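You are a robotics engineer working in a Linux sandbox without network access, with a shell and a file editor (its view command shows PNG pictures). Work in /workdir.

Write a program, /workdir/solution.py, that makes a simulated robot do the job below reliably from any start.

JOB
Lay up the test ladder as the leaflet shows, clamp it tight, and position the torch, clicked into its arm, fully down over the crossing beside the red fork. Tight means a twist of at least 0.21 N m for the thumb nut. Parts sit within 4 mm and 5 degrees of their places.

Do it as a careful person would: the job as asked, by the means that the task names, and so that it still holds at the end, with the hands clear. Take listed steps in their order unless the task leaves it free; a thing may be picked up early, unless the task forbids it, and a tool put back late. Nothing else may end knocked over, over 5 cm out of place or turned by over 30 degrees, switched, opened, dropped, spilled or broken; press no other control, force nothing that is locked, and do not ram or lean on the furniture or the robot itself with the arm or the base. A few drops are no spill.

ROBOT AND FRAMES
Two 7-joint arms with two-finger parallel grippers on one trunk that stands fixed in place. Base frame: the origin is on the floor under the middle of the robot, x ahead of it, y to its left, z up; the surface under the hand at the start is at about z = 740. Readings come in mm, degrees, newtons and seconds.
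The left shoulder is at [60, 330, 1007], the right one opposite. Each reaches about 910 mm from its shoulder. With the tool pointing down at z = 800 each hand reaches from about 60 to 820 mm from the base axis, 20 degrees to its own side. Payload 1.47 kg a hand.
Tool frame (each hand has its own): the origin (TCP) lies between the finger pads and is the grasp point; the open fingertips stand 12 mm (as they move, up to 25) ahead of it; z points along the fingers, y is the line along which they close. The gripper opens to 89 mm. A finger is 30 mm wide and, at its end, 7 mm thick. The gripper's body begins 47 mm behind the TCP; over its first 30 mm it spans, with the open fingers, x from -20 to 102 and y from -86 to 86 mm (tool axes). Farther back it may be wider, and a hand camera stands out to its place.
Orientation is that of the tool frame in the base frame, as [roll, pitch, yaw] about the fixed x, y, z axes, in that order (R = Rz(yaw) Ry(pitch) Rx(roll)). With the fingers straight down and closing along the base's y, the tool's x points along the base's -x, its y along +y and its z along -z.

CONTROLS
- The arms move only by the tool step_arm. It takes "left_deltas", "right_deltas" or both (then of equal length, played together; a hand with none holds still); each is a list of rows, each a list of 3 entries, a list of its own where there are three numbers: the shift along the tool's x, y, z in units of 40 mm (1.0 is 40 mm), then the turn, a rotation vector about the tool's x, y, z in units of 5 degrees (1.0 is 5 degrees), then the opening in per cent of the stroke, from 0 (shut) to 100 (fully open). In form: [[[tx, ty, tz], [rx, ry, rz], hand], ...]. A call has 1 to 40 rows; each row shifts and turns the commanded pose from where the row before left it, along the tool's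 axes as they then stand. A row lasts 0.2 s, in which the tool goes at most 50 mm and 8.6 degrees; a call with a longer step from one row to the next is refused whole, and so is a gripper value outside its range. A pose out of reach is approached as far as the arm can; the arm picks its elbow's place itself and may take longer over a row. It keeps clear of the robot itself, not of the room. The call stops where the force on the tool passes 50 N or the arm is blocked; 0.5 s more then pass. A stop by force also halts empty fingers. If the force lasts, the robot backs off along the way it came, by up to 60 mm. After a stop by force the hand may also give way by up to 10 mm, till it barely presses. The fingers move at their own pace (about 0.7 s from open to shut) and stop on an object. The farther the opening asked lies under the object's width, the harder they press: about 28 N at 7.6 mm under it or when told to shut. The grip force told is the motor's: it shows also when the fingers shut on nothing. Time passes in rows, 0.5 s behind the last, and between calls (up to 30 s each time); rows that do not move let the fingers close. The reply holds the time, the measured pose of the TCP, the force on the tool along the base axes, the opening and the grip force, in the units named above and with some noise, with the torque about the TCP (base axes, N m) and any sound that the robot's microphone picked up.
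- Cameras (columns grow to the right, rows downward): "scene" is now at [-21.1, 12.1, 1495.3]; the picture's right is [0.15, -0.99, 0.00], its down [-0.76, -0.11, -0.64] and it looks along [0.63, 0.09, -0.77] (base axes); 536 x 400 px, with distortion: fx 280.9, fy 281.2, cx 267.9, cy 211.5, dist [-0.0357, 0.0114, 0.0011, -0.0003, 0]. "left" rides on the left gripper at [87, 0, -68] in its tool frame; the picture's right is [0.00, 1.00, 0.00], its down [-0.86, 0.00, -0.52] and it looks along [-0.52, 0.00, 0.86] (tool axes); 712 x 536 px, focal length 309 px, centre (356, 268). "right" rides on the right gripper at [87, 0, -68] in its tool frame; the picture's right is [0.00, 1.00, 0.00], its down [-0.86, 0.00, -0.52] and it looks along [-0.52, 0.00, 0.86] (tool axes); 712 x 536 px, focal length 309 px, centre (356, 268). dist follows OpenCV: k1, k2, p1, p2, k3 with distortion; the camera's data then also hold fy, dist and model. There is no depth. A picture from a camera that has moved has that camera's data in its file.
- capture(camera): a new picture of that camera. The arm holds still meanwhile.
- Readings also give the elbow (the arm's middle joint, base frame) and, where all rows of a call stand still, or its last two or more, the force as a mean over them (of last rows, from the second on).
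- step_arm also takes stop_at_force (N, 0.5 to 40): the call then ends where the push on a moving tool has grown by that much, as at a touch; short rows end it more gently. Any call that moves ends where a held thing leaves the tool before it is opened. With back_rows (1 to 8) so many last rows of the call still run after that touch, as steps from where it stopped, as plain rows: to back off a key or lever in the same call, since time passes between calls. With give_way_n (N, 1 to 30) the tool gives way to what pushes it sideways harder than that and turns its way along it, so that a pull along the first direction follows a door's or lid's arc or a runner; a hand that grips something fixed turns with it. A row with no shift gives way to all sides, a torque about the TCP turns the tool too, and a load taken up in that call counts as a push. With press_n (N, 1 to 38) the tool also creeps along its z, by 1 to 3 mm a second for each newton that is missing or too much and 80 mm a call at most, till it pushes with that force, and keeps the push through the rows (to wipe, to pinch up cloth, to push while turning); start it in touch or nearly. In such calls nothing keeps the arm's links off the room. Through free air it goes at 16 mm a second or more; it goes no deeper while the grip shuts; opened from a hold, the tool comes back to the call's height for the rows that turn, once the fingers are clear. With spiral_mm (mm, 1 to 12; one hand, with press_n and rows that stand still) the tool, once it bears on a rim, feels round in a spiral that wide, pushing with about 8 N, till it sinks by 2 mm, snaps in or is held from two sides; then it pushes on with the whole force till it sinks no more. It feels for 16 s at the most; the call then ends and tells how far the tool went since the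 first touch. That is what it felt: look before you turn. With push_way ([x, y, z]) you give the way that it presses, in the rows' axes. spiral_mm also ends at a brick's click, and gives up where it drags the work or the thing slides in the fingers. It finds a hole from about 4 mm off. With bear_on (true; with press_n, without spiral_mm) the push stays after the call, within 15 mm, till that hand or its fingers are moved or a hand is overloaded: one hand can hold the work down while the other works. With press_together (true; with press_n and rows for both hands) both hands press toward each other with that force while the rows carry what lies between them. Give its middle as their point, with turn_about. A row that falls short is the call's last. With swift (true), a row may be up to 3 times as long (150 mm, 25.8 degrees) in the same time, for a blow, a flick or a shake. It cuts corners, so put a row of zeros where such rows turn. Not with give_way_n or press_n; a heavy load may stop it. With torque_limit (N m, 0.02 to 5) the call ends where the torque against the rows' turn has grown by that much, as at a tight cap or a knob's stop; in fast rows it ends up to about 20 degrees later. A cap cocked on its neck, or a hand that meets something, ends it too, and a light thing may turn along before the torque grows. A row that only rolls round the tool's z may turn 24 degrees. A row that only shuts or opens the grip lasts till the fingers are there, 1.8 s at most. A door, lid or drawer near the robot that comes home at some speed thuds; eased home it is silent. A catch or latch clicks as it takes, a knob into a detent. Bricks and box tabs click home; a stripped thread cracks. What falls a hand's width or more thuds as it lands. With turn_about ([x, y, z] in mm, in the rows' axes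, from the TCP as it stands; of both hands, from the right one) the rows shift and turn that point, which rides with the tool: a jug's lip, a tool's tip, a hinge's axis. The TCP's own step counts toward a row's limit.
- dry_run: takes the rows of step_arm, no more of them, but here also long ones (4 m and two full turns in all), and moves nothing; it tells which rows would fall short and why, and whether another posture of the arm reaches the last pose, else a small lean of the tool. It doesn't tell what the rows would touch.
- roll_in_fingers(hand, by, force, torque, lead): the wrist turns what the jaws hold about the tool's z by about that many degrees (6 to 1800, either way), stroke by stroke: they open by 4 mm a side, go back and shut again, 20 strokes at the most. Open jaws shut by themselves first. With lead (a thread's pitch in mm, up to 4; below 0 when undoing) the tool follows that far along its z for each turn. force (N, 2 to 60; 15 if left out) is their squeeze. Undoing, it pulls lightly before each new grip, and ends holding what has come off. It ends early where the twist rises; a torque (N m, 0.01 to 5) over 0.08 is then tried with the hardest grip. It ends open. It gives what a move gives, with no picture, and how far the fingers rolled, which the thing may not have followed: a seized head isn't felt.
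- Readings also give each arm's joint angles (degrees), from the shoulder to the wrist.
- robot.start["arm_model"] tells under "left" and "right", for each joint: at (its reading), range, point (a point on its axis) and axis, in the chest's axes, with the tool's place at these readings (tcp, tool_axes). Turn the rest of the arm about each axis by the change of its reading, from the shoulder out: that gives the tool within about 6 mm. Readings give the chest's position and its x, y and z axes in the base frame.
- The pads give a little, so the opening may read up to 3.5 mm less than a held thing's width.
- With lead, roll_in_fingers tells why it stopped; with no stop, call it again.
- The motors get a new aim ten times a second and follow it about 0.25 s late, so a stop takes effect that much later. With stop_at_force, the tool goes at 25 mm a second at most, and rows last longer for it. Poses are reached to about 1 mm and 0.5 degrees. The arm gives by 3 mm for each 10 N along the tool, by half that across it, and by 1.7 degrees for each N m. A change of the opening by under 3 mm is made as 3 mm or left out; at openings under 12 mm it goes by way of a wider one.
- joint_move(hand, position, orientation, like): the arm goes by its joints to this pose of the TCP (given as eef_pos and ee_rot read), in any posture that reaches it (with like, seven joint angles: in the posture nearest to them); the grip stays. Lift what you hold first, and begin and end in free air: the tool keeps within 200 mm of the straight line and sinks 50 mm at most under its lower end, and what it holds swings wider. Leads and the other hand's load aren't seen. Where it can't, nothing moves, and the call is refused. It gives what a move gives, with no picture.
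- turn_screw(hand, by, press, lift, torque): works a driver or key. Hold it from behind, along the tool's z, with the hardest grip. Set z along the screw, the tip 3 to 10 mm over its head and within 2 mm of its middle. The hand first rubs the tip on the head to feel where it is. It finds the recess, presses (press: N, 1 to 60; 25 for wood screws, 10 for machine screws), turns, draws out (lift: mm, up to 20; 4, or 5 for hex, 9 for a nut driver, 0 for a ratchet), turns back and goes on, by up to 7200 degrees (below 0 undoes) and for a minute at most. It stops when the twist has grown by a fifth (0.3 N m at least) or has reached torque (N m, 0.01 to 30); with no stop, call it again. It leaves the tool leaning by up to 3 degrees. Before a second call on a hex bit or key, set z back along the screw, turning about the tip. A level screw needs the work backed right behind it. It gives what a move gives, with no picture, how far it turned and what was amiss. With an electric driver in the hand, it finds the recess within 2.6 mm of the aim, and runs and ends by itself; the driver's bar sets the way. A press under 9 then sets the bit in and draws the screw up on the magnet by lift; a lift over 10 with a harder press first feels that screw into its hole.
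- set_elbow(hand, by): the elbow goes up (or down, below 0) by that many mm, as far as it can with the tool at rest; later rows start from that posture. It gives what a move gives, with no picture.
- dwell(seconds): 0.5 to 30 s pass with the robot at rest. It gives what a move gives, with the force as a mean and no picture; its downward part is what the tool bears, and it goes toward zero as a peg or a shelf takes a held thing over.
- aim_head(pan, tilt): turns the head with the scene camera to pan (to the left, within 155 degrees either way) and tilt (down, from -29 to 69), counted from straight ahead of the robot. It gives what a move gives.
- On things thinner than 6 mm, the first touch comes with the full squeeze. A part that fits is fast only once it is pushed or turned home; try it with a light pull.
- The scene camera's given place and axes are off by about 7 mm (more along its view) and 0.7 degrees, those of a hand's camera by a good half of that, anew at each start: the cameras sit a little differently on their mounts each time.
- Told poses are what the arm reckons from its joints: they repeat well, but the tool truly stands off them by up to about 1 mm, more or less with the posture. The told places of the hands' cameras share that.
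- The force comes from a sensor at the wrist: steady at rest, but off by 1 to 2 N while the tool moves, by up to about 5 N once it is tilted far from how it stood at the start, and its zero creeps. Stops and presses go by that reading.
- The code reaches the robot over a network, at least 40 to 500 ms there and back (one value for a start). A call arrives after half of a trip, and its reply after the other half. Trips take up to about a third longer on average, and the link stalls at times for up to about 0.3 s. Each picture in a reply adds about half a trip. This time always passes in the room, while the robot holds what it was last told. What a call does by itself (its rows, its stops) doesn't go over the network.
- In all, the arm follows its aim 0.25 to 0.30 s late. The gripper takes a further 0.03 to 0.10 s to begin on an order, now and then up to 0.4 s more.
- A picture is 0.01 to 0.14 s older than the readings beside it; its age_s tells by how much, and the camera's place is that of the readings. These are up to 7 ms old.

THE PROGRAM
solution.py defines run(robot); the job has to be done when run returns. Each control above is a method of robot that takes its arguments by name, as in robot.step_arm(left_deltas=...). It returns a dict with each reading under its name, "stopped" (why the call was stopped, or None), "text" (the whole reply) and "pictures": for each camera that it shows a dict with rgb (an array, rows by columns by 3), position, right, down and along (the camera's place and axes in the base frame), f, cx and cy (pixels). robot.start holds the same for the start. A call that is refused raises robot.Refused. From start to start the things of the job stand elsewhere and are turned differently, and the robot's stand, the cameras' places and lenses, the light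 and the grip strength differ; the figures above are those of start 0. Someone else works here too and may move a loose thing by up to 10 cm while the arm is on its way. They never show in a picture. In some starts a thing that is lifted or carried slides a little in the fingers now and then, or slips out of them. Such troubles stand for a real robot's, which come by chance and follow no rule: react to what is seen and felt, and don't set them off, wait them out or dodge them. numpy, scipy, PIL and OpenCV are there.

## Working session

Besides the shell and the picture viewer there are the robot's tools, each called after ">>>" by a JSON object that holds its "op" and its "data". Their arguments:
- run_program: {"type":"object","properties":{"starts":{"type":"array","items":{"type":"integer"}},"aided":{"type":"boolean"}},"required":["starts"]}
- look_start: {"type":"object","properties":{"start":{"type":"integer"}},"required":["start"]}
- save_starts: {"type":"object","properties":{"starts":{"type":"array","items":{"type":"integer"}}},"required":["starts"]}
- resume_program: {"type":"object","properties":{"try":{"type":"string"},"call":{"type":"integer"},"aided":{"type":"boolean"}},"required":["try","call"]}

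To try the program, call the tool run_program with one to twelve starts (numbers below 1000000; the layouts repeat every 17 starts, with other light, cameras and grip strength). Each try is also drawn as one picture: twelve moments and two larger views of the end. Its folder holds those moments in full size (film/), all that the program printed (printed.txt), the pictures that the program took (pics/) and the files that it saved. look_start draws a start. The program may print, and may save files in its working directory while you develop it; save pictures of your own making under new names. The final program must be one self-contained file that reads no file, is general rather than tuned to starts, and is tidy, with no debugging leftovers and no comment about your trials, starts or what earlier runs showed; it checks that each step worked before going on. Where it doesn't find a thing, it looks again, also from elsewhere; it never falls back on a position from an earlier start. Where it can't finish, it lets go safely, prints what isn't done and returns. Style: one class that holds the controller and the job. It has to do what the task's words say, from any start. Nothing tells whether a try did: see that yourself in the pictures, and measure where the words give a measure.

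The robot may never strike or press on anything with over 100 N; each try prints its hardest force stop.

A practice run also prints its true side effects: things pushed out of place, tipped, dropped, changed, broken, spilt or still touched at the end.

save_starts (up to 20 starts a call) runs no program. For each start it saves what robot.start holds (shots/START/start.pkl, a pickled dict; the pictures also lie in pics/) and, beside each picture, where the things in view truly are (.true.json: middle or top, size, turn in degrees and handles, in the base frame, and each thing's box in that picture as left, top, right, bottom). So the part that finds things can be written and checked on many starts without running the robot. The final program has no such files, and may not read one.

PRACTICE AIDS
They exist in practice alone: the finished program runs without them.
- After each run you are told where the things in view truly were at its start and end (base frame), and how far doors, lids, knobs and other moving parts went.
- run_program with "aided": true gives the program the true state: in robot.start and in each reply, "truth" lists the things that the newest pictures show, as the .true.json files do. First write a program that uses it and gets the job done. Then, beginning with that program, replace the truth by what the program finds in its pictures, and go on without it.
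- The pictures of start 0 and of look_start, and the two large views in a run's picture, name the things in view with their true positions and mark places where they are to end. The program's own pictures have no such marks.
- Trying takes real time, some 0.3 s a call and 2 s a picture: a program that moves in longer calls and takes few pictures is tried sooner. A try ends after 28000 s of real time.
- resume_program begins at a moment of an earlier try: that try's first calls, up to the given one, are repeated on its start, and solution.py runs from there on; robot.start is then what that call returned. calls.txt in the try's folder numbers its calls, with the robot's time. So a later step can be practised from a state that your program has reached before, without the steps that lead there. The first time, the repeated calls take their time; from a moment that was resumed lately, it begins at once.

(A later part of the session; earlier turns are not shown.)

>>> {"op": "run_program", "data": {"starts": [100,101,102,103,104,105,106,107,108,109,110,111]}}

```text
start 100: the program ran to its end; ended at 1387 s after 633 calls; force stops 0; side effects: none; picture: runs/036_start100/film.png
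truly, at the start (base frame, mm): locating pin middle [567.0, 297.0, 763.0], turned 76.0 degrees; locating pin middle [694.0, 16.0, 763.0], turned 46.0 degrees; locating pin middle [704.0, 286.0, 763.0], turned -176.0 degrees; locating pin middle [419.0, 112.0, 763.0], turned 107.0 degrees; long curved bar middle [590.0, 465.0, 759.0], turned 0.0 degrees; short curved bar middle [540.0, 546.0, 747.0], turned -171.0 degrees; ladder rung middle [425.0, -354.0, 756.0], turned 5.0 degrees; ladder rung middle [460.0, -352.0, 756.0], turned 1.0 degrees; ladder rung middle [510.0, -257.0, 753.0], turned -1.0 degrees; ladder rung middle [545.0, -334.0, 756.0], turned 4.0 degrees; ladder rung middle [590.0, -323.0, 756.0], turned 6.0 degrees; ladder rung middle [754.0, -253.0, 744.0], turned -19.0 degrees; ladder rung middle [661.0, -331.0, 756.0], turned -3.0 degrees; clamp strap middle [591.0, 369.0, 757.0], turned 0.0 degrees; thumb nut middle [640.0, 105.0, 768.0], turned -106.0 degrees; thumb nut middle [591.0, -44.0, 768.0], turned -96.0 degrees
truly, at the end (base frame, mm): locating pin middle [594.0, 195.0, 767.0], turned 52.0 degrees; locating pin middle [595.0, -35.0, 767.0], turned -18.0 degrees; locating pin middle [536.0, -22.0, 767.0], turned 157.0 degrees; locating pin middle [536.0, 180.0, 767.0], turned 92.0 degrees; long curved bar middle [609.0, 78.0, 767.0], turned -90.0 degrees; short curved bar middle [522.0, 80.0, 767.0], turned -90.0 degrees; ladder rung middle [569.0, -7.0, 778.0], turned 79.0 degrees; ladder rung middle [576.0, 35.0, 778.0], turned -96.0 degrees; ladder rung middle [558.0, 209.0, 778.0], turned 106.0 degrees; ladder rung middle [577.0, 80.0, 778.0], turned 90.0 degrees; ladder rung middle [576.0, 123.0, 778.0], turned 96.0 degrees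; ladder rung middle [570.0, 166.0, 778.0], turned -79.0 degrees; ladder rung middle [558.0, -50.0, 778.0], turned 73.0 degrees; clamp strap middle [562.0, 80.0, 787.0], turned -90.0 degrees; thumb nut middle [548.0, -83.0, 800.0], turned -125.0 degrees; thumb nut middle [548.0, 243.0, 800.0], turned -101.0 degrees
The job is done.

start 101: the program ran to its end; ended at 1489 s after 592 calls; force stops 0; side effects: none; picture: runs/036_start101/film.png
truly, at the start (base frame, mm): locating pin middle [648.0, 215.0, 763.0], turned -42.0 degrees; locating pin middle [668.0, 438.0, 763.0], turned 1.0 degrees; locating pin middle [655.0, 318.0, 763.0], turned 60.0 degrees; locating pin middle [298.0, 322.0, 763.0], turned 136.0 degrees; long curved bar middle [451.0, 788.0, 753.0], turned -160.0 degrees; short curved bar middle [440.0, 658.0, 759.0], turned 0.0 degrees; ladder rung middle [245.0, -105.0, 744.0], turned -180.0 degrees; ladder rung middle [322.0, -73.0, 756.0], turned -4.0 degrees; ladder rung middle [359.0, -4.0, 753.0], turned -1.0 degrees; ladder rung middle [408.0, -100.0, 756.0], turned -1.0 degrees; ladder rung middle [439.0, -12.0, 754.0], turned 3.0 degrees; ladder rung middle [472.0, -85.0, 756.0], turned -7.0 degrees; ladder rung middle [582.0, -7.0, 744.0], turned 2.0 degrees; clamp strap middle [440.0, 596.0, 757.0], turned 0.0 degrees; thumb nut middle [465.0, 317.0, 768.0], turned -114.0 degrees; thumb nut middle [458.0, -18.0, 754.0], turned 132.0 degrees
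truly, at the end (base frame, mm): locating pin middle [386.0, 229.0, 767.0], turned -134.0 degrees; locating pin middle [387.0, 431.0, 767.0], turned -77.0 degrees; locating pin middle [444.0, 215.0, 767.0], turned -41.0 degrees; locating pin middle [445.0, 445.0, 767.0], turned 163.0 degrees; long curved bar middle [458.0, 330.0, 767.0], turned -91.0 degrees; short curved bar middle [371.0, 329.0, 767.0], turned -90.0 degrees; ladder rung middle [410.0, 201.0, 778.0], turned -107.0 degrees; ladder rung middle [427.0, 373.0, 778.0], turned 95.0 degrees; ladder rung middle [409.0, 459.0, 778.0], turned 107.0 degrees; ladder rung middle [426.0, 286.0, 778.0], turned 84.0 degrees; ladder rung middle [419.0, 416.0, 778.0], turned 101.0 degrees; ladder rung middle [428.0, 329.0, 778.0], turned 90.0 degrees; ladder rung middle [420.0, 243.0, 778.0], turned 79.0 degrees; clamp strap middle [413.0, 329.0, 787.0], turned -90.0 degrees; thumb nut middle [398.0, 493.0, 800.0], turned -85.0 degrees; thumb nut middle [398.0, 167.0, 800.0], turned 88.0 degrees
The job is done.

start 102: the program ran to its end; ended at 1361 s after 580 calls; force stops 0; side effects: none; picture: runs/036_start102/film.png
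truly, at the start (base frame, mm): locating pin middle [704.0, 116.0, 758.0], turned -125.0 degrees; locating pin middle [769.0, 289.0, 763.0], turned 152.0 degrees; locating pin middle [699.0, 292.0, 763.0], turned -24.0 degrees; locating pin middle [693.0, -60.0, 763.0], turned 153.0 degrees; long curved bar middle [602.0, 541.0, 747.0], turned 169.0 degrees; short curved bar middle [590.0, 408.0, 759.0], turned 0.0 degrees; ladder rung middle [420.0, -339.0, 756.0], turned 5.0 degrees; ladder rung middle [470.0, -343.0, 756.0], turned 9.0 degrees; ladder rung middle [515.0, -337.0, 756.0], turned -5.0 degrees; ladder rung middle [548.0, -318.0, 756.0], turned -1.0 degrees; ladder rung middle [586.0, -318.0, 756.0], turned -10.0 degrees; ladder rung middle [722.0, -252.0, 744.0], turned -15.0 degrees; ladder rung middle [784.0, -204.0, 744.0], turned -2.0 degrees; clamp strap middle [590.0, 346.0, 757.0], turned 0.0 degrees; thumb nut middle [598.0, 24.0, 768.0], turned 118.0 degrees; thumb nut middle [718.0, 67.0, 767.0], turned 43.0 degrees
truly, at the end (base frame, mm): locating pin middle [536.0, 181.0, 767.0], turned 151.0 degrees; locating pin middle [594.0, 195.0, 767.0], turned -40.0 degrees; long curved bar middle [607.0, 79.0, 767.0], turned -90.0 degrees; short curved bar middle [521.0, 79.0, 767.0], turned -90.0 degrees; ladder rung middle [575.0, 36.0, 778.0], turned 84.0 degrees; ladder rung middle [558.0, -49.0, 778.0], turned 73.0 degrees; ladder rung middle [577.0, 80.0, 778.0], turned 90.0 degrees; ladder rung middle [560.0, 209.0, 778.0], turned 106.0 degrees; ladder rung middle [576.0, 124.0, 778.0], turned 95.0 degrees; ladder rung middle [569.0, 167.0, 778.0], turned -79.0 degrees; ladder rung middle [568.0, -6.0, 778.0], turned -101.0 degrees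; clamp strap middle [562.0, 79.0, 787.0], turned -90.0 degrees; thumb nut middle [548.0, -83.0, 800.0], turned 95.0 degrees; thumb nut middle [548.0, 243.0, 800.0], turned 21.0 degrees; tacking torch middle [615.0, -15.0, 862.0], turned -83.0 degrees; jig carriage middle [634.0, -183.0, 857.0], slid to 39.9 (shut 0.0, open 40.0)
truly, parts that move: jig mast turns from 0 (shut) to 110 (open) degrees: 0 at the start, 0 to 0 on the way, 0 at the end; jig carriage slides from 0 (shut) to 40 (open) mm: -0 at the start, -0 to 39.9 on the way, 39.9 at the end; jig arm slides from 0 (shut) to 100 (open) mm: 0 at the start, 0 to 0 on the way, 0 at the end
The job is done.

start 103: the program ran to its end; ended at 1204 s after 562 calls; force stops 0; side effects: none; picture: runs/036_start103/film.png
truly, at the start (base frame, mm): locating pin middle [594.0, 119.0, 763.0], turned 53.0 degrees; locating pin middle [246.0, -55.0, 763.0], turned 103.0 degrees; locating pin middle [225.0, -308.0, 763.0], turned -133.0 degrees; locating pin middle [575.0, -145.0, 763.0], turned 56.0 degrees; long curved bar middle [390.0, 165.0, 759.0], turned 0.0 degrees; short curved bar middle [390.0, 108.0, 759.0], turned 0.0 degrees; ladder rung middle [220.0, -561.0, 754.0], turned 2.0 degrees; ladder rung middle [264.0, -606.0, 756.0], turned -4.0 degrees; ladder rung middle [306.0, -618.0, 756.0], turned -6.0 degrees; ladder rung middle [352.0, -612.0, 756.0], turned -6.0 degrees; ladder rung middle [384.0, -628.0, 756.0], turned 0.0 degrees; ladder rung middle [422.0, -624.0, 756.0], turned -1.0 degrees; ladder rung middle [492.0, -627.0, 744.0], turned -8.0 degrees; clamp strap middle [390.0, 46.0, 757.0], turned 0.0 degrees; thumb nut middle [555.0, -551.0, 748.0],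 turned 120.0 degrees; thumb nut middle [554.0, -479.0, 748.0], turned 167.0 degrees
truly, at the end (base frame, mm): locating pin middle [394.0, -105.0, 767.0], turned 24.0 degrees; locating pin middle [335.0, -321.0, 767.0], turned -127.0 degrees; locating pin middle [394.0, -335.0, 767.0], turned -90.0 degrees; locating pin middle [336.0, -120.0, 767.0], turned 43.0 degrees; long curved bar middle [408.0, -221.0, 767.0], turned -90.0 degrees; short curved bar middle [321.0, -221.0, 767.0], turned -90.0 degrees; ladder rung middle [360.0, -349.0, 778.0], turned 73.0 degrees; ladder rung middle [376.0, -264.0, 778.0], turned 85.0 degrees; ladder rung middle [378.0, -221.0, 778.0], turned 90.0 degrees; ladder rung middle [370.0, -306.0, 778.0], turned 79.0 degrees; ladder rung middle [369.0, -133.0, 778.0], turned 101.0 degrees; ladder rung middle [375.0, -177.0, 778.0], turned 96.0 degrees; ladder rung middle [358.0, -91.0, 778.0], turned 107.0 degrees; clamp strap middle [363.0, -221.0, 787.0], turned -90.0 degrees; thumb nut middle [348.0, -57.0, 800.0], turned 168.0 degrees; thumb nut middle [348.0, -383.0, 800.0], turned -180.0 degrees
truly, parts that move: jig mast turns from 0 (shut) to 110 (open) degrees: 0 at the start, 0 to 0 on the way, 0 at the end; jig carriage slides from 0 (shut) to 40 (open) mm: -0 at the start, -0 to -0 on the way, -0 at the end; jig arm slides from 0 (shut) to 100 (open) mm: 0 at the start, 0 to 0 on the way, 0 at the end
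Setback: the left hand has no clear way
Setback: the left hand has no clear way
The job is done.

start 104: the program ran to its end; ended at 1212 s after 607 calls; force stops 0; side effects: none; picture: runs/036_start104/film.png
truly, at the start (base frame, mm): locating pin middle [653.0, 292.0, 763.0], turned 61.0 degrees; locating pin middle [655.0, 100.0, 758.0], turned -57.0 degrees; locating pin middle [714.0, 312.0, 763.0], turned 24.0 degrees; locating pin middle [739.0, 66.0, 763.0], turned -93.0 degrees; long curved bar middle [516.0, 580.0, 752.0], turned -10.0 degrees; short curved bar middle [540.0, 458.0, 759.0], turned 0.0 degrees; ladder rung middle [376.0, -275.0, 756.0], turned -3.0 degrees; ladder rung middle [416.0, -282.0, 756.0], turned 4.0 degrees; ladder rung middle [457.0, -298.0, 756.0], turned -2.0 degrees; ladder rung middle [497.0, -300.0, 756.0], turned -2.0 degrees; ladder rung middle [540.0, -284.0, 756.0], turned 3.0 degrees; ladder rung middle [578.0, -276.0, 756.0], turned 1.0 degrees; ladder rung middle [700.0, -170.0, 744.0], turned 12.0 degrees; clamp strap middle [540.0, 396.0, 757.0], turned 0.0 degrees; thumb nut middle [587.0, 380.0, 748.0], turned 65.0 degrees; thumb nut middle [535.0, 264.0, 768.0], turned 70.0 degrees
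truly, at the end (base frame, mm): locating pin middle [544.0, 245.0, 767.0], turned 4.0 degrees; locating pin middle [486.0, 28.0, 767.0], turned -169.0 degrees; locating pin middle [486.0, 231.0, 767.0], turned 10.0 degrees; locating pin middle [544.0, 14.0, 767.0], turned -69.0 degrees; long curved bar middle [558.0, 129.0, 767.0], turned -90.0 degrees; short curved bar middle [471.0, 129.0, 767.0], turned -90.0 degrees; ladder rung middle [509.0, 0.0, 778.0], turned 73.0 degrees; ladder rung middle [527.0, 130.0, 778.0], turned -90.0 degrees; ladder rung middle [519.0, 43.0, 778.0], turned 79.0 degrees; ladder rung middle [526.0, 87.0, 778.0], turned 85.0 degrees; ladder rung middle [520.0, 217.0, 778.0], turned 101.0 degrees; ladder rung middle [510.0, 259.0, 778.0], turned 106.0 degrees; ladder rung middle [525.0, 174.0, 778.0], turned -85.0 degrees; clamp strap middle [513.0, 129.0, 787.0], turned -90.0 degrees; thumb nut middle [498.0, 293.0, 800.0], turned 24.0 degrees; thumb nut middle [498.0, -33.0, 800.0], turned 14.0 degrees
Setback: the left hand was stopped: stopped in row 4 (left hand): the held thing left the tool; the commanded pose is now the measured one
The job is done.

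start 105: the program ran to its end; ended at 2017 s after 1115 calls; force stops 0; side effects: none; picture: runs/036_start105/film.png
truly, at the start (base frame, mm): locating pin middle [605.0, 459.0, 758.0], turned -123.0 degrees; locating pin middle [669.0, 675.0, 763.0], turned -57.0 degrees; locating pin middle [650.0, 356.0, 763.0], turned -100.0 degrees; locating pin middle [597.0, 598.0, 763.0], turned -54.0 degrees; long curved bar middle [490.0, 965.0, 759.0], turned 0.0 degrees; short curved bar middle [429.0, 1047.0, 747.0], turned -170.0 degrees; ladder rung middle [322.0, 265.0, 752.0], turned -6.0 degrees; ladder rung middle [379.0, 146.0, 756.0], turned 3.0 degrees; ladder rung middle [412.0, 147.0, 756.0], turned -4.0 degrees; ladder rung middle [447.0, 158.0, 756.0], turned 3.0 degrees; ladder rung middle [491.0, 155.0, 756.0], turned -3.0 degrees; ladder rung middle [527.0, 155.0, 756.0], turned -4.0 degrees; ladder rung middle [685.0, 242.0, 744.0], turned -32.0 degrees; clamp strap middle [490.0, 846.0, 757.0], turned 0.0 degrees; thumb nut middle [472.0, 544.0, 768.0], turned 123.0 degrees; thumb nut middle [522.0, 640.0, 768.0], turned 53.0 degrees
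truly, at the end (base frame, mm): locating pin middle [495.0, 464.0, 767.0], turned -10.0 degrees; locating pin middle [437.0, 681.0, 767.0], turned -40.0 degrees; locating pin middle [436.0, 479.0, 767.0], turned -158.0 degrees; locating pin middle [495.0, 695.0, 767.0], turned -46.0 degrees; long curved bar middle [509.0, 580.0, 767.0], turned -90.0 degrees; short curved bar middle [421.0, 580.0, 767.0], turned -90.0 degrees; ladder rung middle [460.0, 710.0, 778.0], turned -74.0 degrees; ladder rung middle [460.0, 451.0, 778.0], turned 73.0 degrees; ladder rung middle [471.0, 493.0, 778.0], turned 79.0 degrees; ladder rung middle [477.0, 624.0, 778.0], turned 95.0 degrees; ladder rung middle [478.0, 580.0, 778.0], turned 90.0 degrees; ladder rung middle [476.0, 536.0, 778.0], turned 84.0 degrees; ladder rung middle [471.0, 668.0, 778.0], turned 101.0 degrees; clamp strap middle [464.0, 580.0, 787.0], turned -90.0 degrees; thumb nut middle [448.0, 417.0, 800.0], turned 107.0 degrees; thumb nut middle [448.0, 743.0, 800.0], turned 97.0 degrees
truly, parts that move: jig mast turns from 0 (shut) to 110 (open) degrees: 0 at the start, 0 to 0 on the way, 0 at the end; jig carriage slides from 0 (shut) to 40 (open) mm: -0 at the start, -0 to -0 on the way, 0 at the end; jig arm slides from 0 (shut) to 100 (open) mm: 0 at the start, 0 to 61.9 on the way, 61.9 at the end
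Setback: a grip missed
Setback: a grip missed
Setback: a grip missed
Setback: the left hand was stopped: stopped in row 5 (left hand): the held thing left the tool; the commanded pose is now the measured one
Setback: a long bar would not go into its seat
Setback: a grip missed
Setback: a grip missed
Setback: a long bar would not go into its seat
Setback: the left hand was stopped: stopped in row 13 (left hand): the held thing left the tool; the commanded pose is now the measured one
Setback: the left hand was stopped: stopped in row 3 (left hand): the held thing left the tool; the commanded pose is now the measured one
Setback: the left hand was stopped: stopped in row 5 (left hand): the held thing left the tool; the commanded pose is now the measured one
The job is done.

start 106: the program ran to its end; ended at 1477 s after 585 calls; force stops 0; side effects: none; picture: runs/036_start106/film.png
truly, at the start (base frame, mm): locating pin middle [673.0, 574.0, 763.0], turned 43.0 degrees; locating pin middle [600.0, 164.0, 763.0], turned 84.0 degrees; locating pin middle [315.0, 132.0, 747.0], turned 91.0 degrees; locating pin middle [460.0, 349.0, 763.0], turned -115.0 degrees; long curved bar middle [490.0, 515.0, 759.0], turned 0.0 degrees; short curved bar middle [490.0, 458.0, 759.0], turned 0.0 degrees; ladder rung middle [336.0, -286.0, 756.0], turned 6.0 degrees; ladder rung middle [370.0, -274.0, 756.0], turned 2.0 degrees; ladder rung middle [411.0, -300.0, 756.0], turned -7.0 degrees; ladder rung middle [449.0, -282.0, 756.0], turned 2.0 degrees; ladder rung middle [481.0, -258.0, 756.0], turned -2.0 degrees; ladder rung middle [643.0, -272.0, 744.0], turned -26.0 degrees; ladder rung middle [529.0, -302.0, 756.0], turned 5.0 degrees;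 clamp strap middle [490.0, 396.0, 757.0], turned 0.0 degrees; thumb nut middle [475.0, 114.0, 768.0], turned 104.0 degrees; thumb nut middle [401.0, -36.0, 768.0], turned 136.0 degrees
truly, at the end (base frame, mm): locating pin middle [436.0, 29.0, 767.0], turned -78.0 degrees; locating pin middle [436.0, 231.0, 767.0], turned 69.0 degrees; locating pin middle [494.0, 14.0, 767.0], turned -116.0 degrees; locating pin middle [495.0, 246.0, 767.0], turned -48.0 degrees; long curved bar middle [509.0, 130.0, 767.0], turned -90.0 degrees; short curved bar middle [422.0, 130.0, 767.0], turned -90.0 degrees; ladder rung middle [470.0, 43.0, 778.0], turned 79.0 degrees; ladder rung middle [477.0, 174.0, 778.0], turned 95.0 degrees; ladder rung middle [479.0, 131.0, 778.0], turned 90.0 degrees; ladder rung middle [469.0, 217.0, 778.0], turned 101.0 degrees; ladder rung middle [458.0, 259.0, 778.0], turned 106.0 degrees; ladder rung middle [461.0, 1.0, 778.0], turned 73.0 degrees; ladder rung middle [477.0, 87.0, 778.0], turned 85.0 degrees; clamp strap middle [463.0, 130.0, 787.0], turned -90.0 degrees; thumb nut middle [448.0, -33.0, 800.0], turned 94.0 degrees; thumb nut middle [448.0, 293.0, 800.0], turned -149.0 degrees
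The job is done.

start 107: the program ran to its end; ended at 1336 s after 608 calls; force stops 0; side effects: none; picture: runs/036_start107/film.png
truly, at the start (base frame, mm): locating pin middle [400.0, 350.0, 763.0], turned -169.0 degrees; locating pin middle [595.0, 346.0, 763.0], turned -165.0 degrees; locating pin middle [614.0, 22.0, 763.0], turned -180.0 degrees; locating pin middle [542.0, 224.0, 763.0], turned -91.0 degrees; long curved bar middle [456.0, 578.0, 756.0], turned -165.0 degrees; short curved bar middle [440.0, 458.0, 759.0], turned 0.0 degrees; ladder rung middle [273.0, -277.0, 756.0], turned -9.0 degrees; ladder rung middle [326.0, -259.0, 756.0], turned 3.0 degrees; ladder rung middle [359.0, -305.0, 756.0], turned 1.0 degrees; ladder rung middle [397.0, -204.0, 753.0], turned 4.0 degrees; ladder rung middle [547.0, -275.0, 744.0], turned -7.0 degrees; ladder rung middle [455.0, -289.0, 756.0], turned -20.0 degrees; ladder rung middle [606.0, -243.0, 744.0], turned 20.0 degrees; clamp strap middle [440.0, 396.0, 757.0], turned 0.0 degrees; thumb nut middle [271.0, 76.0, 748.0], turned 68.0 degrees; thumb nut middle [386.0, 246.0, 768.0], turned -112.0 degrees
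truly, at the end (base frame, mm): locating pin middle [386.0, 231.0, 767.0], turned 139.0 degrees; locating pin middle [444.0, 14.0, 767.0], turned 103.0 degrees; locating pin middle [386.0, 28.0, 767.0], turned 135.0 degrees; locating pin middle [444.0, 245.0, 767.0], turned 1.0 degrees; long curved bar middle [459.0, 130.0, 767.0], turned -90.0 degrees; short curved bar middle [372.0, 131.0, 767.0], turned -89.0 degrees; ladder rung middle [418.0, 42.0, 778.0], turned 79.0 degrees; ladder rung middle [419.0, 216.0, 778.0], turned 101.0 degrees; ladder rung middle [408.0, 0.0, 778.0], turned 73.0 degrees; ladder rung middle [409.0, 259.0, 778.0], turned 107.0 degrees; ladder rung middle [425.0, 86.0, 778.0], turned 85.0 degrees; ladder rung middle [427.0, 130.0, 778.0], turned 90.0 degrees; ladder rung middle [425.0, 173.0, 778.0], turned 95.0 degrees; clamp strap middle [412.0, 129.0, 787.0], turned -90.0 degrees; thumb nut middle [398.0, 293.0, 800.0], turned 29.0 degrees; thumb nut middle [398.0, -33.0, 800.0], turned -29.0 degrees
Setback: the left hand was stopped: stopped in row 5 (left hand): the held thing left the tool; the commanded pose is now the measured one
Setback: the right hand was stopped: stopped in row 5 (right hand): the held thing left the tool; the commanded pose is now the measured one
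The job is done.

start 108: the program ran to its end; ended at 1400 s after 666 calls; force stops 0; side effects: none; picture: runs/036_start108/film.png
truly, at the start (base frame, mm): locating pin middle [719.0, 369.0, 763.0], turned -41.0 degrees; locating pin middle [655.0, 10.0, 758.0], turned -22.0 degrees; locating pin middle [648.0, 335.0, 763.0], turned 81.0 degrees; locating pin middle [500.0, 426.0, 747.0], turned 2.0 degrees; long curved bar middle [540.0, 565.0, 759.0], turned 0.0 degrees; short curved bar middle [540.0, 508.0, 759.0], turned 0.0 degrees; ladder rung middle [373.0, -135.0, 752.0], turned 4.0 degrees; ladder rung middle [406.0, -216.0, 756.0], turned -1.0 degrees; ladder rung middle [460.0, -219.0, 756.0], turned 4.0 degrees; ladder rung middle [498.0, -129.0, 751.0], turned 1.0 degrees; ladder rung middle [531.0, -243.0, 756.0], turned -3.0 degrees; ladder rung middle [580.0, -247.0, 756.0], turned -1.0 degrees; ladder rung middle [723.0, -210.0, 744.0], turned -5.0 degrees; clamp strap middle [540.0, 446.0, 757.0], turned 0.0 degrees; thumb nut middle [542.0, 45.0, 768.0], turned 73.0 degrees; thumb nut middle [426.0, 191.0, 768.0], turned 166.0 degrees
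truly, at the end (base frame, mm): locating pin middle [486.0, 281.0, 767.0], turned -69.0 degrees; locating pin middle [544.0, 65.0, 767.0], turned -149.0 degrees; locating pin middle [486.0, 79.0, 767.0], turned -128.0 degrees; long curved bar middle [559.0, 181.0, 767.0], turned -90.0 degrees; short curved bar middle [471.0, 179.0, 767.0], turned -90.0 degrees; ladder rung middle [519.0, 266.0, 778.0], turned 101.0 degrees; ladder rung middle [527.0, 179.0, 778.0], turned 90.0 degrees; ladder rung middle [526.0, 224.0, 778.0], turned 95.0 degrees; ladder rung middle [509.0, 309.0, 778.0], turned -13.0 degrees; ladder rung middle [525.0, 137.0, 778.0], turned 84.0 degrees; ladder rung middle [518.0, 93.0, 778.0], turned 79.0 degrees; ladder rung middle [509.0, 50.0, 778.0], turned 74.0 degrees; clamp strap middle [513.0, 179.0, 787.0], turned -90.0 degrees; thumb nut middle [498.0, 17.0, 800.0], turned 54.0 degrees; thumb nut middle [498.0, 343.0, 800.0], turned 94.0 degrees; tacking torch middle [564.0, 85.0, 862.0], turned -101.0 degrees
The job is done.

start 109: the program ran to its end; ended at 1520 s after 706 calls; force stops 0; side effects: none; picture: runs/036_start109/film.png
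truly, at the start (base frame, mm): locating pin middle [555.0, 308.0, 758.0], turned -122.0 degrees; locating pin middle [664.0, 8.0, 763.0], turned 178.0 degrees; locating pin middle [595.0, -157.0, 763.0], turned 175.0 degrees; locating pin middle [275.0, 123.0, 763.0], turned -82.0 degrees; long curved bar middle [430.0, 532.0, 759.0], turned -175.0 degrees; short curved bar middle [440.0, 458.0, 759.0], turned 0.0 degrees; ladder rung middle [279.0, -259.0, 756.0], turned -8.0 degrees; ladder rung middle [325.0, -290.0, 756.0], turned -4.0 degrees; ladder rung middle [366.0, -264.0, 756.0], turned -5.0 degrees; ladder rung middle [398.0, -264.0, 756.0], turned -1.0 degrees; ladder rung middle [436.0, -288.0, 756.0], turned 4.0 degrees; ladder rung middle [476.0, -297.0, 756.0], turned 5.0 degrees; ladder rung middle [561.0, -276.0, 744.0], turned -10.0 degrees; clamp strap middle [440.0, 396.0, 757.0], turned 0.0 degrees; thumb nut middle [395.0, 7.0, 768.0], turned 46.0 degrees; thumb nut middle [375.0, 79.0, 768.0], turned -143.0 degrees
truly, at the end (base frame, mm): locating pin middle [386.0, 28.0, 767.0], turned 103.0 degrees; locating pin middle [386.0, 231.0, 767.0], turned -139.0 degrees; locating pin middle [444.0, 15.0, 767.0], turned -165.0 degrees; locating pin middle [444.0, 245.0, 767.0], turned 148.0 degrees; long curved bar middle [458.0, 131.0, 767.0], turned -90.0 degrees; short curved bar middle [372.0, 129.0, 767.0], turned -90.0 degrees; ladder rung middle [426.0, 173.0, 778.0], turned 96.0 degrees; ladder rung middle [418.0, 43.0, 778.0], turned 79.0 degrees; ladder rung middle [419.0, 216.0, 778.0], turned 101.0 degrees; ladder rung middle [409.0, 259.0, 778.0], turned 106.0 degrees; ladder rung middle [428.0, 130.0, 778.0], turned 90.0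 degrees; ladder rung middle [425.0, 86.0, 778.0], turned 84.0 degrees; ladder rung middle [410.0, 1.0, 778.0], turned 74.0 degrees; clamp strap middle [413.0, 129.0, 787.0], turned -90.0 degrees; thumb nut middle [398.0, -33.0, 800.0], turned 71.0 degrees; thumb nut middle [398.0, 293.0, 800.0], turned -115.0 degrees
Setback: the right hand was stopped: stopped in row 19 (right hand): the held thing left the tool; the commanded pose is now the measured one
Setback: the right hand was stopped: stopped in row 6 (right hand): the held thing left the tool; the commanded pose is now the measured one
Setback: the right hand was stopped: stopped in row 15 (right hand): the held thing left the tool; the commanded pose is now the measured one
The job is done.

start 110: the program ran to its end; ended at 1234 s after 589 calls; force stops 0; side effects: none; picture: runs/036_start110/film.png
truly, at the start (base frame, mm): locating pin middle [600.0, 17.0, 763.0], turned 33.0 degrees; locating pin middle [649.0, -233.0, 763.0], turned 124.0 degrees; locating pin middle [669.0, -22.0, 763.0], turned -120.0 degrees; locating pin middle [635.0, 75.0, 765.0], turned -90.0 degrees; long curved bar middle [523.0, 465.0, 754.0], turned -178.0 degrees; short curved bar middle [490.0, 358.0, 759.0], turned 0.0 degrees; ladder rung middle [341.0, -394.0, 756.0], turned 1.0 degrees; ladder rung middle [372.0, -373.0, 756.0], turned 1.0 degrees; ladder rung middle [412.0, -382.0, 756.0], turned 8.0 degrees; ladder rung middle [453.0, -390.0, 756.0], turned 0.0 degrees; ladder rung middle [494.0, -377.0, 756.0], turned -1.0 degrees; ladder rung middle [533.0, -383.0, 756.0], turned 1.0 degrees; ladder rung middle [663.0, -390.0, 744.0], turned 23.0 degrees; clamp strap middle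 [490.0, 296.0, 757.0], turned 0.0 degrees; thumb nut middle [498.0, 19.0, 768.0], turned 71.0 degrees; thumb nut middle [709.0, -178.0, 748.0], turned -82.0 degrees
truly, at the end (base frame, mm): locating pin middle [436.0, 131.0, 767.0], turned 100.0 degrees; locating pin middle [436.0, -72.0, 767.0], turned 120.0 degrees; locating pin middle [494.0, -85.0, 767.0], turned -106.0 degrees; locating pin middle [494.0, 145.0, 767.0], turned -54.0 degrees; long curved bar middle [509.0, 28.0, 767.0], turned -90.0 degrees; short curved bar middle [422.0, 30.0, 767.0], turned -90.0 degrees; ladder rung middle [478.0, 30.0, 778.0], turned 90.0 degrees; ladder rung middle [469.0, 117.0, 778.0], turned 101.0 degrees; ladder rung middle [459.0, -100.0, 778.0], turned 73.0 degrees; ladder rung middle [470.0, -57.0, 778.0], turned 79.0 degrees; ladder rung middle [459.0, 160.0, 778.0], turned 154.0 degrees; ladder rung middle [475.0, 73.0, 778.0], turned 96.0 degrees; ladder rung middle [476.0, -13.0, 778.0], turned 84.0 degrees; clamp strap middle [464.0, 30.0, 787.0], turned -90.0 degrees; thumb nut middle [448.0, 193.0, 800.0], turned 84.0 degrees; thumb nut middle [448.0, -133.0, 800.0], turned -91.0 degrees
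Setback: the right hand was stopped: stopped in row 5 (right hand): the held thing left the tool; the commanded pose is now the measured one
The job is done.

start 111: the program ran to its end; ended at 1611 s after 762 calls; force stops 0; side effects: none; picture: runs/036_start111/film.png
truly, at the start (base frame, mm): locating pin middle [652.0, 584.0, 763.0], turned -77.0 degrees; locating pin middle [555.0, 687.0, 763.0], turned -101.0 degrees; locating pin middle [547.0, 529.0, 763.0], turned 4.0 degrees; locating pin middle [591.0, 283.0, 763.0], turned -126.0 degrees; long curved bar middle [447.0, 1023.0, 747.0], turned 155.0 degrees; short curved bar middle [408.0, 874.0, 757.0], turned -2.0 degrees; ladder rung middle [262.0, 130.0, 753.0], turned -9.0 degrees; ladder rung middle [320.0, 215.0, 752.0], turned -8.0 degrees; ladder rung middle [363.0, 138.0, 756.0], turned 2.0 degrees; ladder rung middle [406.0, 115.0, 756.0], turned 0.0 degrees; ladder rung middle [434.0, 110.0, 756.0], turned -1.0 degrees; ladder rung middle [477.0, 109.0, 756.0], turned 2.0 degrees; ladder rung middle [632.0, 176.0, 744.0], turned 30.0 degrees; clamp strap middle [440.0, 796.0, 757.0], turned 0.0 degrees; thumb nut middle [452.0, 377.0, 768.0], turned 45.0 degrees; thumb nut middle [470.0, 586.0, 768.0], turned 98.0 degrees
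truly, at the end (base frame, mm): locating pin middle [445.0, 415.0, 767.0], turned 156.0 degrees; locating pin middle [386.0, 630.0, 767.0], turned 90.0 degrees; locating pin middle [386.0, 429.0, 767.0], turned 122.0 degrees; long curved bar middle [459.0, 531.0, 767.0], turned 90.0 degrees; short curved bar middle [372.0, 531.0, 767.0], turned -90.0 degrees; ladder rung middle [411.0, 401.0, 778.0], turned 73.0 degrees; ladder rung middle [411.0, 660.0, 778.0], turned 106.0 degrees; ladder rung middle [421.0, 617.0, 778.0], turned 101.0 degrees; ladder rung middle [429.0, 530.0, 778.0], turned 90.0 degrees; ladder rung middle [427.0, 487.0, 778.0], turned 85.0 degrees; ladder rung middle [420.0, 443.0, 778.0], turned 79.0 degrees; ladder rung middle [427.0, 574.0, 778.0], turned 96.0 degrees; clamp strap middle [413.0, 530.0, 787.0], turned -90.0 degrees; thumb nut middle [398.0, 693.0, 800.0], turned 59.0 degrees; thumb nut middle [398.0, 367.0, 800.0], turned 1.0 degrees; tacking torch middle [464.0, 435.0, 862.0], turned -88.0 degrees
Setback: the left hand was stopped: stopped in row 6 (left hand): the held thing left the tool; the commanded pose is now the measured one
Setback: the left hand has no clear way
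Setback: a grip missed
The job is done.
```

View /workdir/runs/036_start100/film.png

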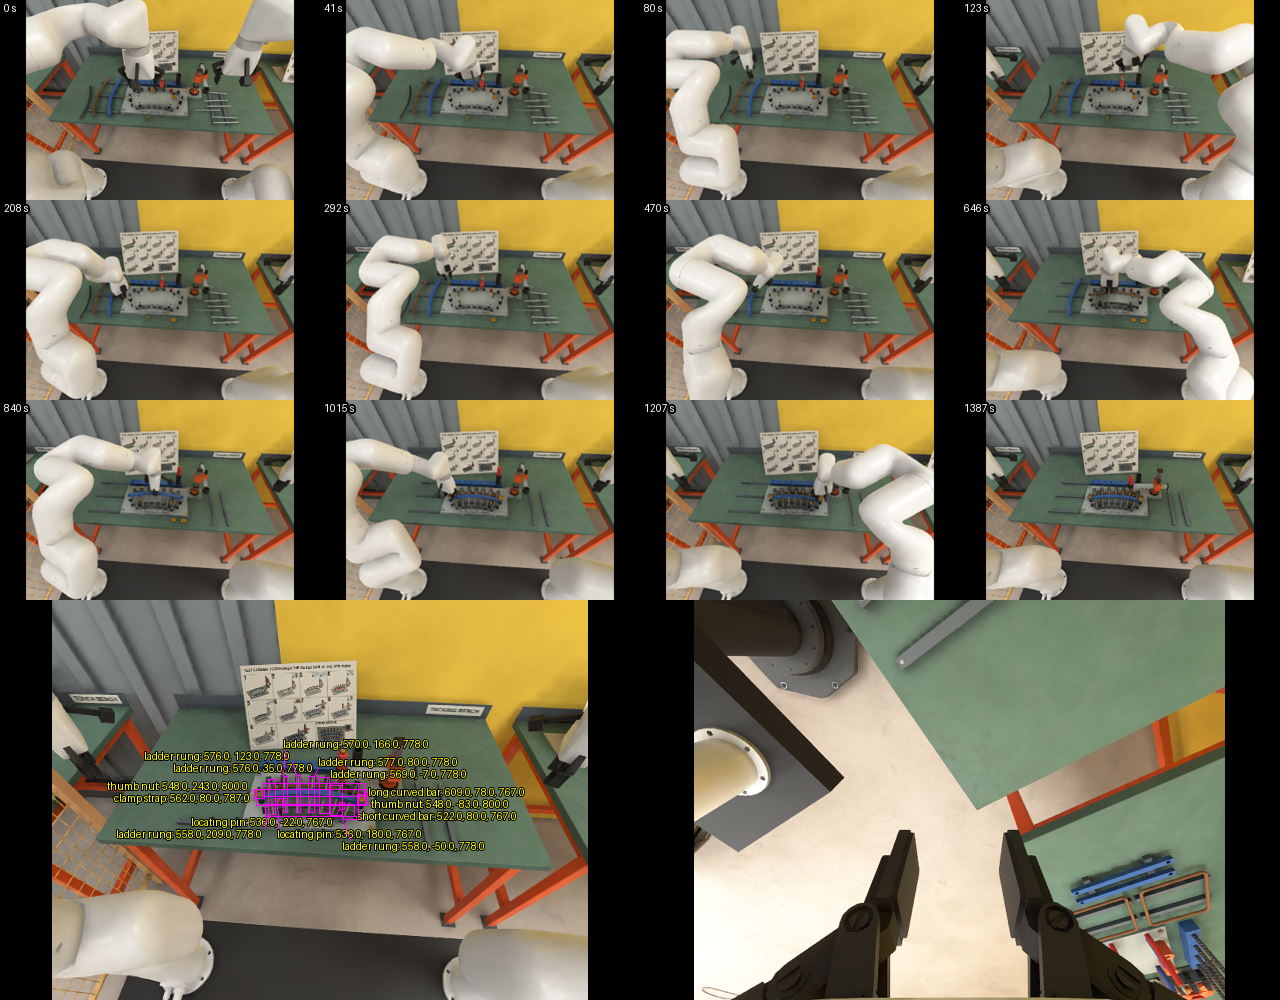

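```bash
cd /workdir && ls runs/036_start100 runs/036_start100/film && ls runs/036_start100/pics | tail -8 && python3 -c "
from PIL import Image
import glob
for f in sorted(glob.glob('runs/036_start100/film/*'))+['runs/036_start100/film.png']:
    try: print(f, Image.open(f).size)
    except Exception as e: print(f,e)"
```

```text
runs/036_start100:
calls.txt
film
film.png
pics
printed.txt
solution.py

runs/036_start100/film:
00_0s.png
01_41s.png
02_80s.png
03_123s.png
04_208s.png
05_292s.png
06_470s.png
07_646s.png
08_840s.png
09_1015s.png
10_1207s.png
11_1387s.png
665_right.json
665_right.png
668_right.json
668_right.png
686_right.json
686_right.png
689_right.json
689_right.png
runs/036_start100/film/00_0s.png (640, 400)
runs/036_start100/film/01_41s.png (640, 400)
runs/036_start100/film/02_80s.png (640, 400)
runs/036_start100/film/03_123s.png (640, 400)
runs/036_start100/film/04_208s.png (640, 400)
runs/036_start100/film/05_292s.png (640, 400)
runs/036_start100/film/06_470s.png (640, 400)
runs/036_start100/film/07_646s.png (640, 400)
runs/036_start100/film/08_840s.png (640, 400)
runs/036_start100/film/09_1015s.png (640, 400)
runs/036_start100/film/10_1207s.png (640, 400)
runs/036_start100/film/11_1387s.png (640, 400)
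runs/036_start100/film.png (1280, 1000)
```

```bash
cd /workdir && cat runs/036_start100/pics/689_right.json; echo; tail -25 runs/036_start100/calls.txt | cut -c1-200; grep -c roll_in runs/036_start1*/calls.txt
```

```text
{"position": [535.1, 52.3, 1018.4], "right": [0.9682, -0.1887, 0.1645], "down": [-0.2301, -0.9297, 0.2877], "along": [0.0986, -0.3163, -0.9435], "f": 309.3, "cx": 356.0, "cy": 268.0, "age_s": 0.039}
609 1344.4 s capture
610 1344.6 s dry_run
611 1347.5 s step_arm
612 1347.6 s capture
613 1348.0 s dry_run
614 1349.0 s step_arm
615 1352.0 s step_arm
616 1353.2 s step_arm
617 1358.3 s step_arm
618 1358.4 s dry_run
619 1360.8 s step_arm
620 1365.8 s step_arm
621 1369.5 s step_arm
622 1372.1 s step_arm
623 1373.2 s step_arm
624 1374.2 s step_arm
625 1375.2 s step_arm
626 1376.3 s step_arm
627 1377.5 s step_arm
628 1380.5 s step_arm
629 1380.6 s capture
630 1380.8 s dry_run
631 1383.5 s step_arm
632 1383.6 s capture
633 1387.4 s step_arm
runs/036_start100/calls.txt:6
runs/036_start101/calls.txt:6
runs/036_start102/calls.txt:6
runs/036_start103/calls.txt:6
runs/036_start104/calls.txt:6
runs/036_start105/calls.txt:6
runs/036_start106/calls.txt:6
runs/036_start107/calls.txt:6
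runs/036_start108/calls.txt:6
runs/036_start109/calls.txt:6
runs/036_start110/calls.txt:6
runs/036_start111/calls.txt:6
```

```bash
cd /workdir && cat > endshots.py <<'EOF'
import sys,glob,json,numpy as np
from PIL import Image,ImageDraw
runs=sys.argv[2:]
W,H=356,268
im=Image.new('RGB',(W*4,H*((len(runs)+1)//2)))
for i,r in enumerate(runs):
    fs=sorted([f for f in glob.glob(f'runs/{r}/pics/*.png') if 'scene' not in f],key=lambda f:int(f.split('/')[-1].split('_')[0]))[-2:]
    for j,f in enumerate(fs):
        p=Image.open(f).convert('RGB').resize((W,H),Image.LANCZOS)
        ImageDraw.Draw(p).text((3,3),r+' '+f.split('/')[-1],fill=(255,255,0))
        im.paste(p,(W*(2*(i%2)+j),H*(i//2)))
im.save(sys.argv[1])
EOF
python3 endshots.py /tmp/end_a.png 036_start100 036_start101 036_start102 036_start103 036_start104 036_start105; python3 endshots.py /tmp/end_b.png 036_start106 036_start107 036_start108 036_start109 036_start110 036_start111
```

```text
(no output)
```

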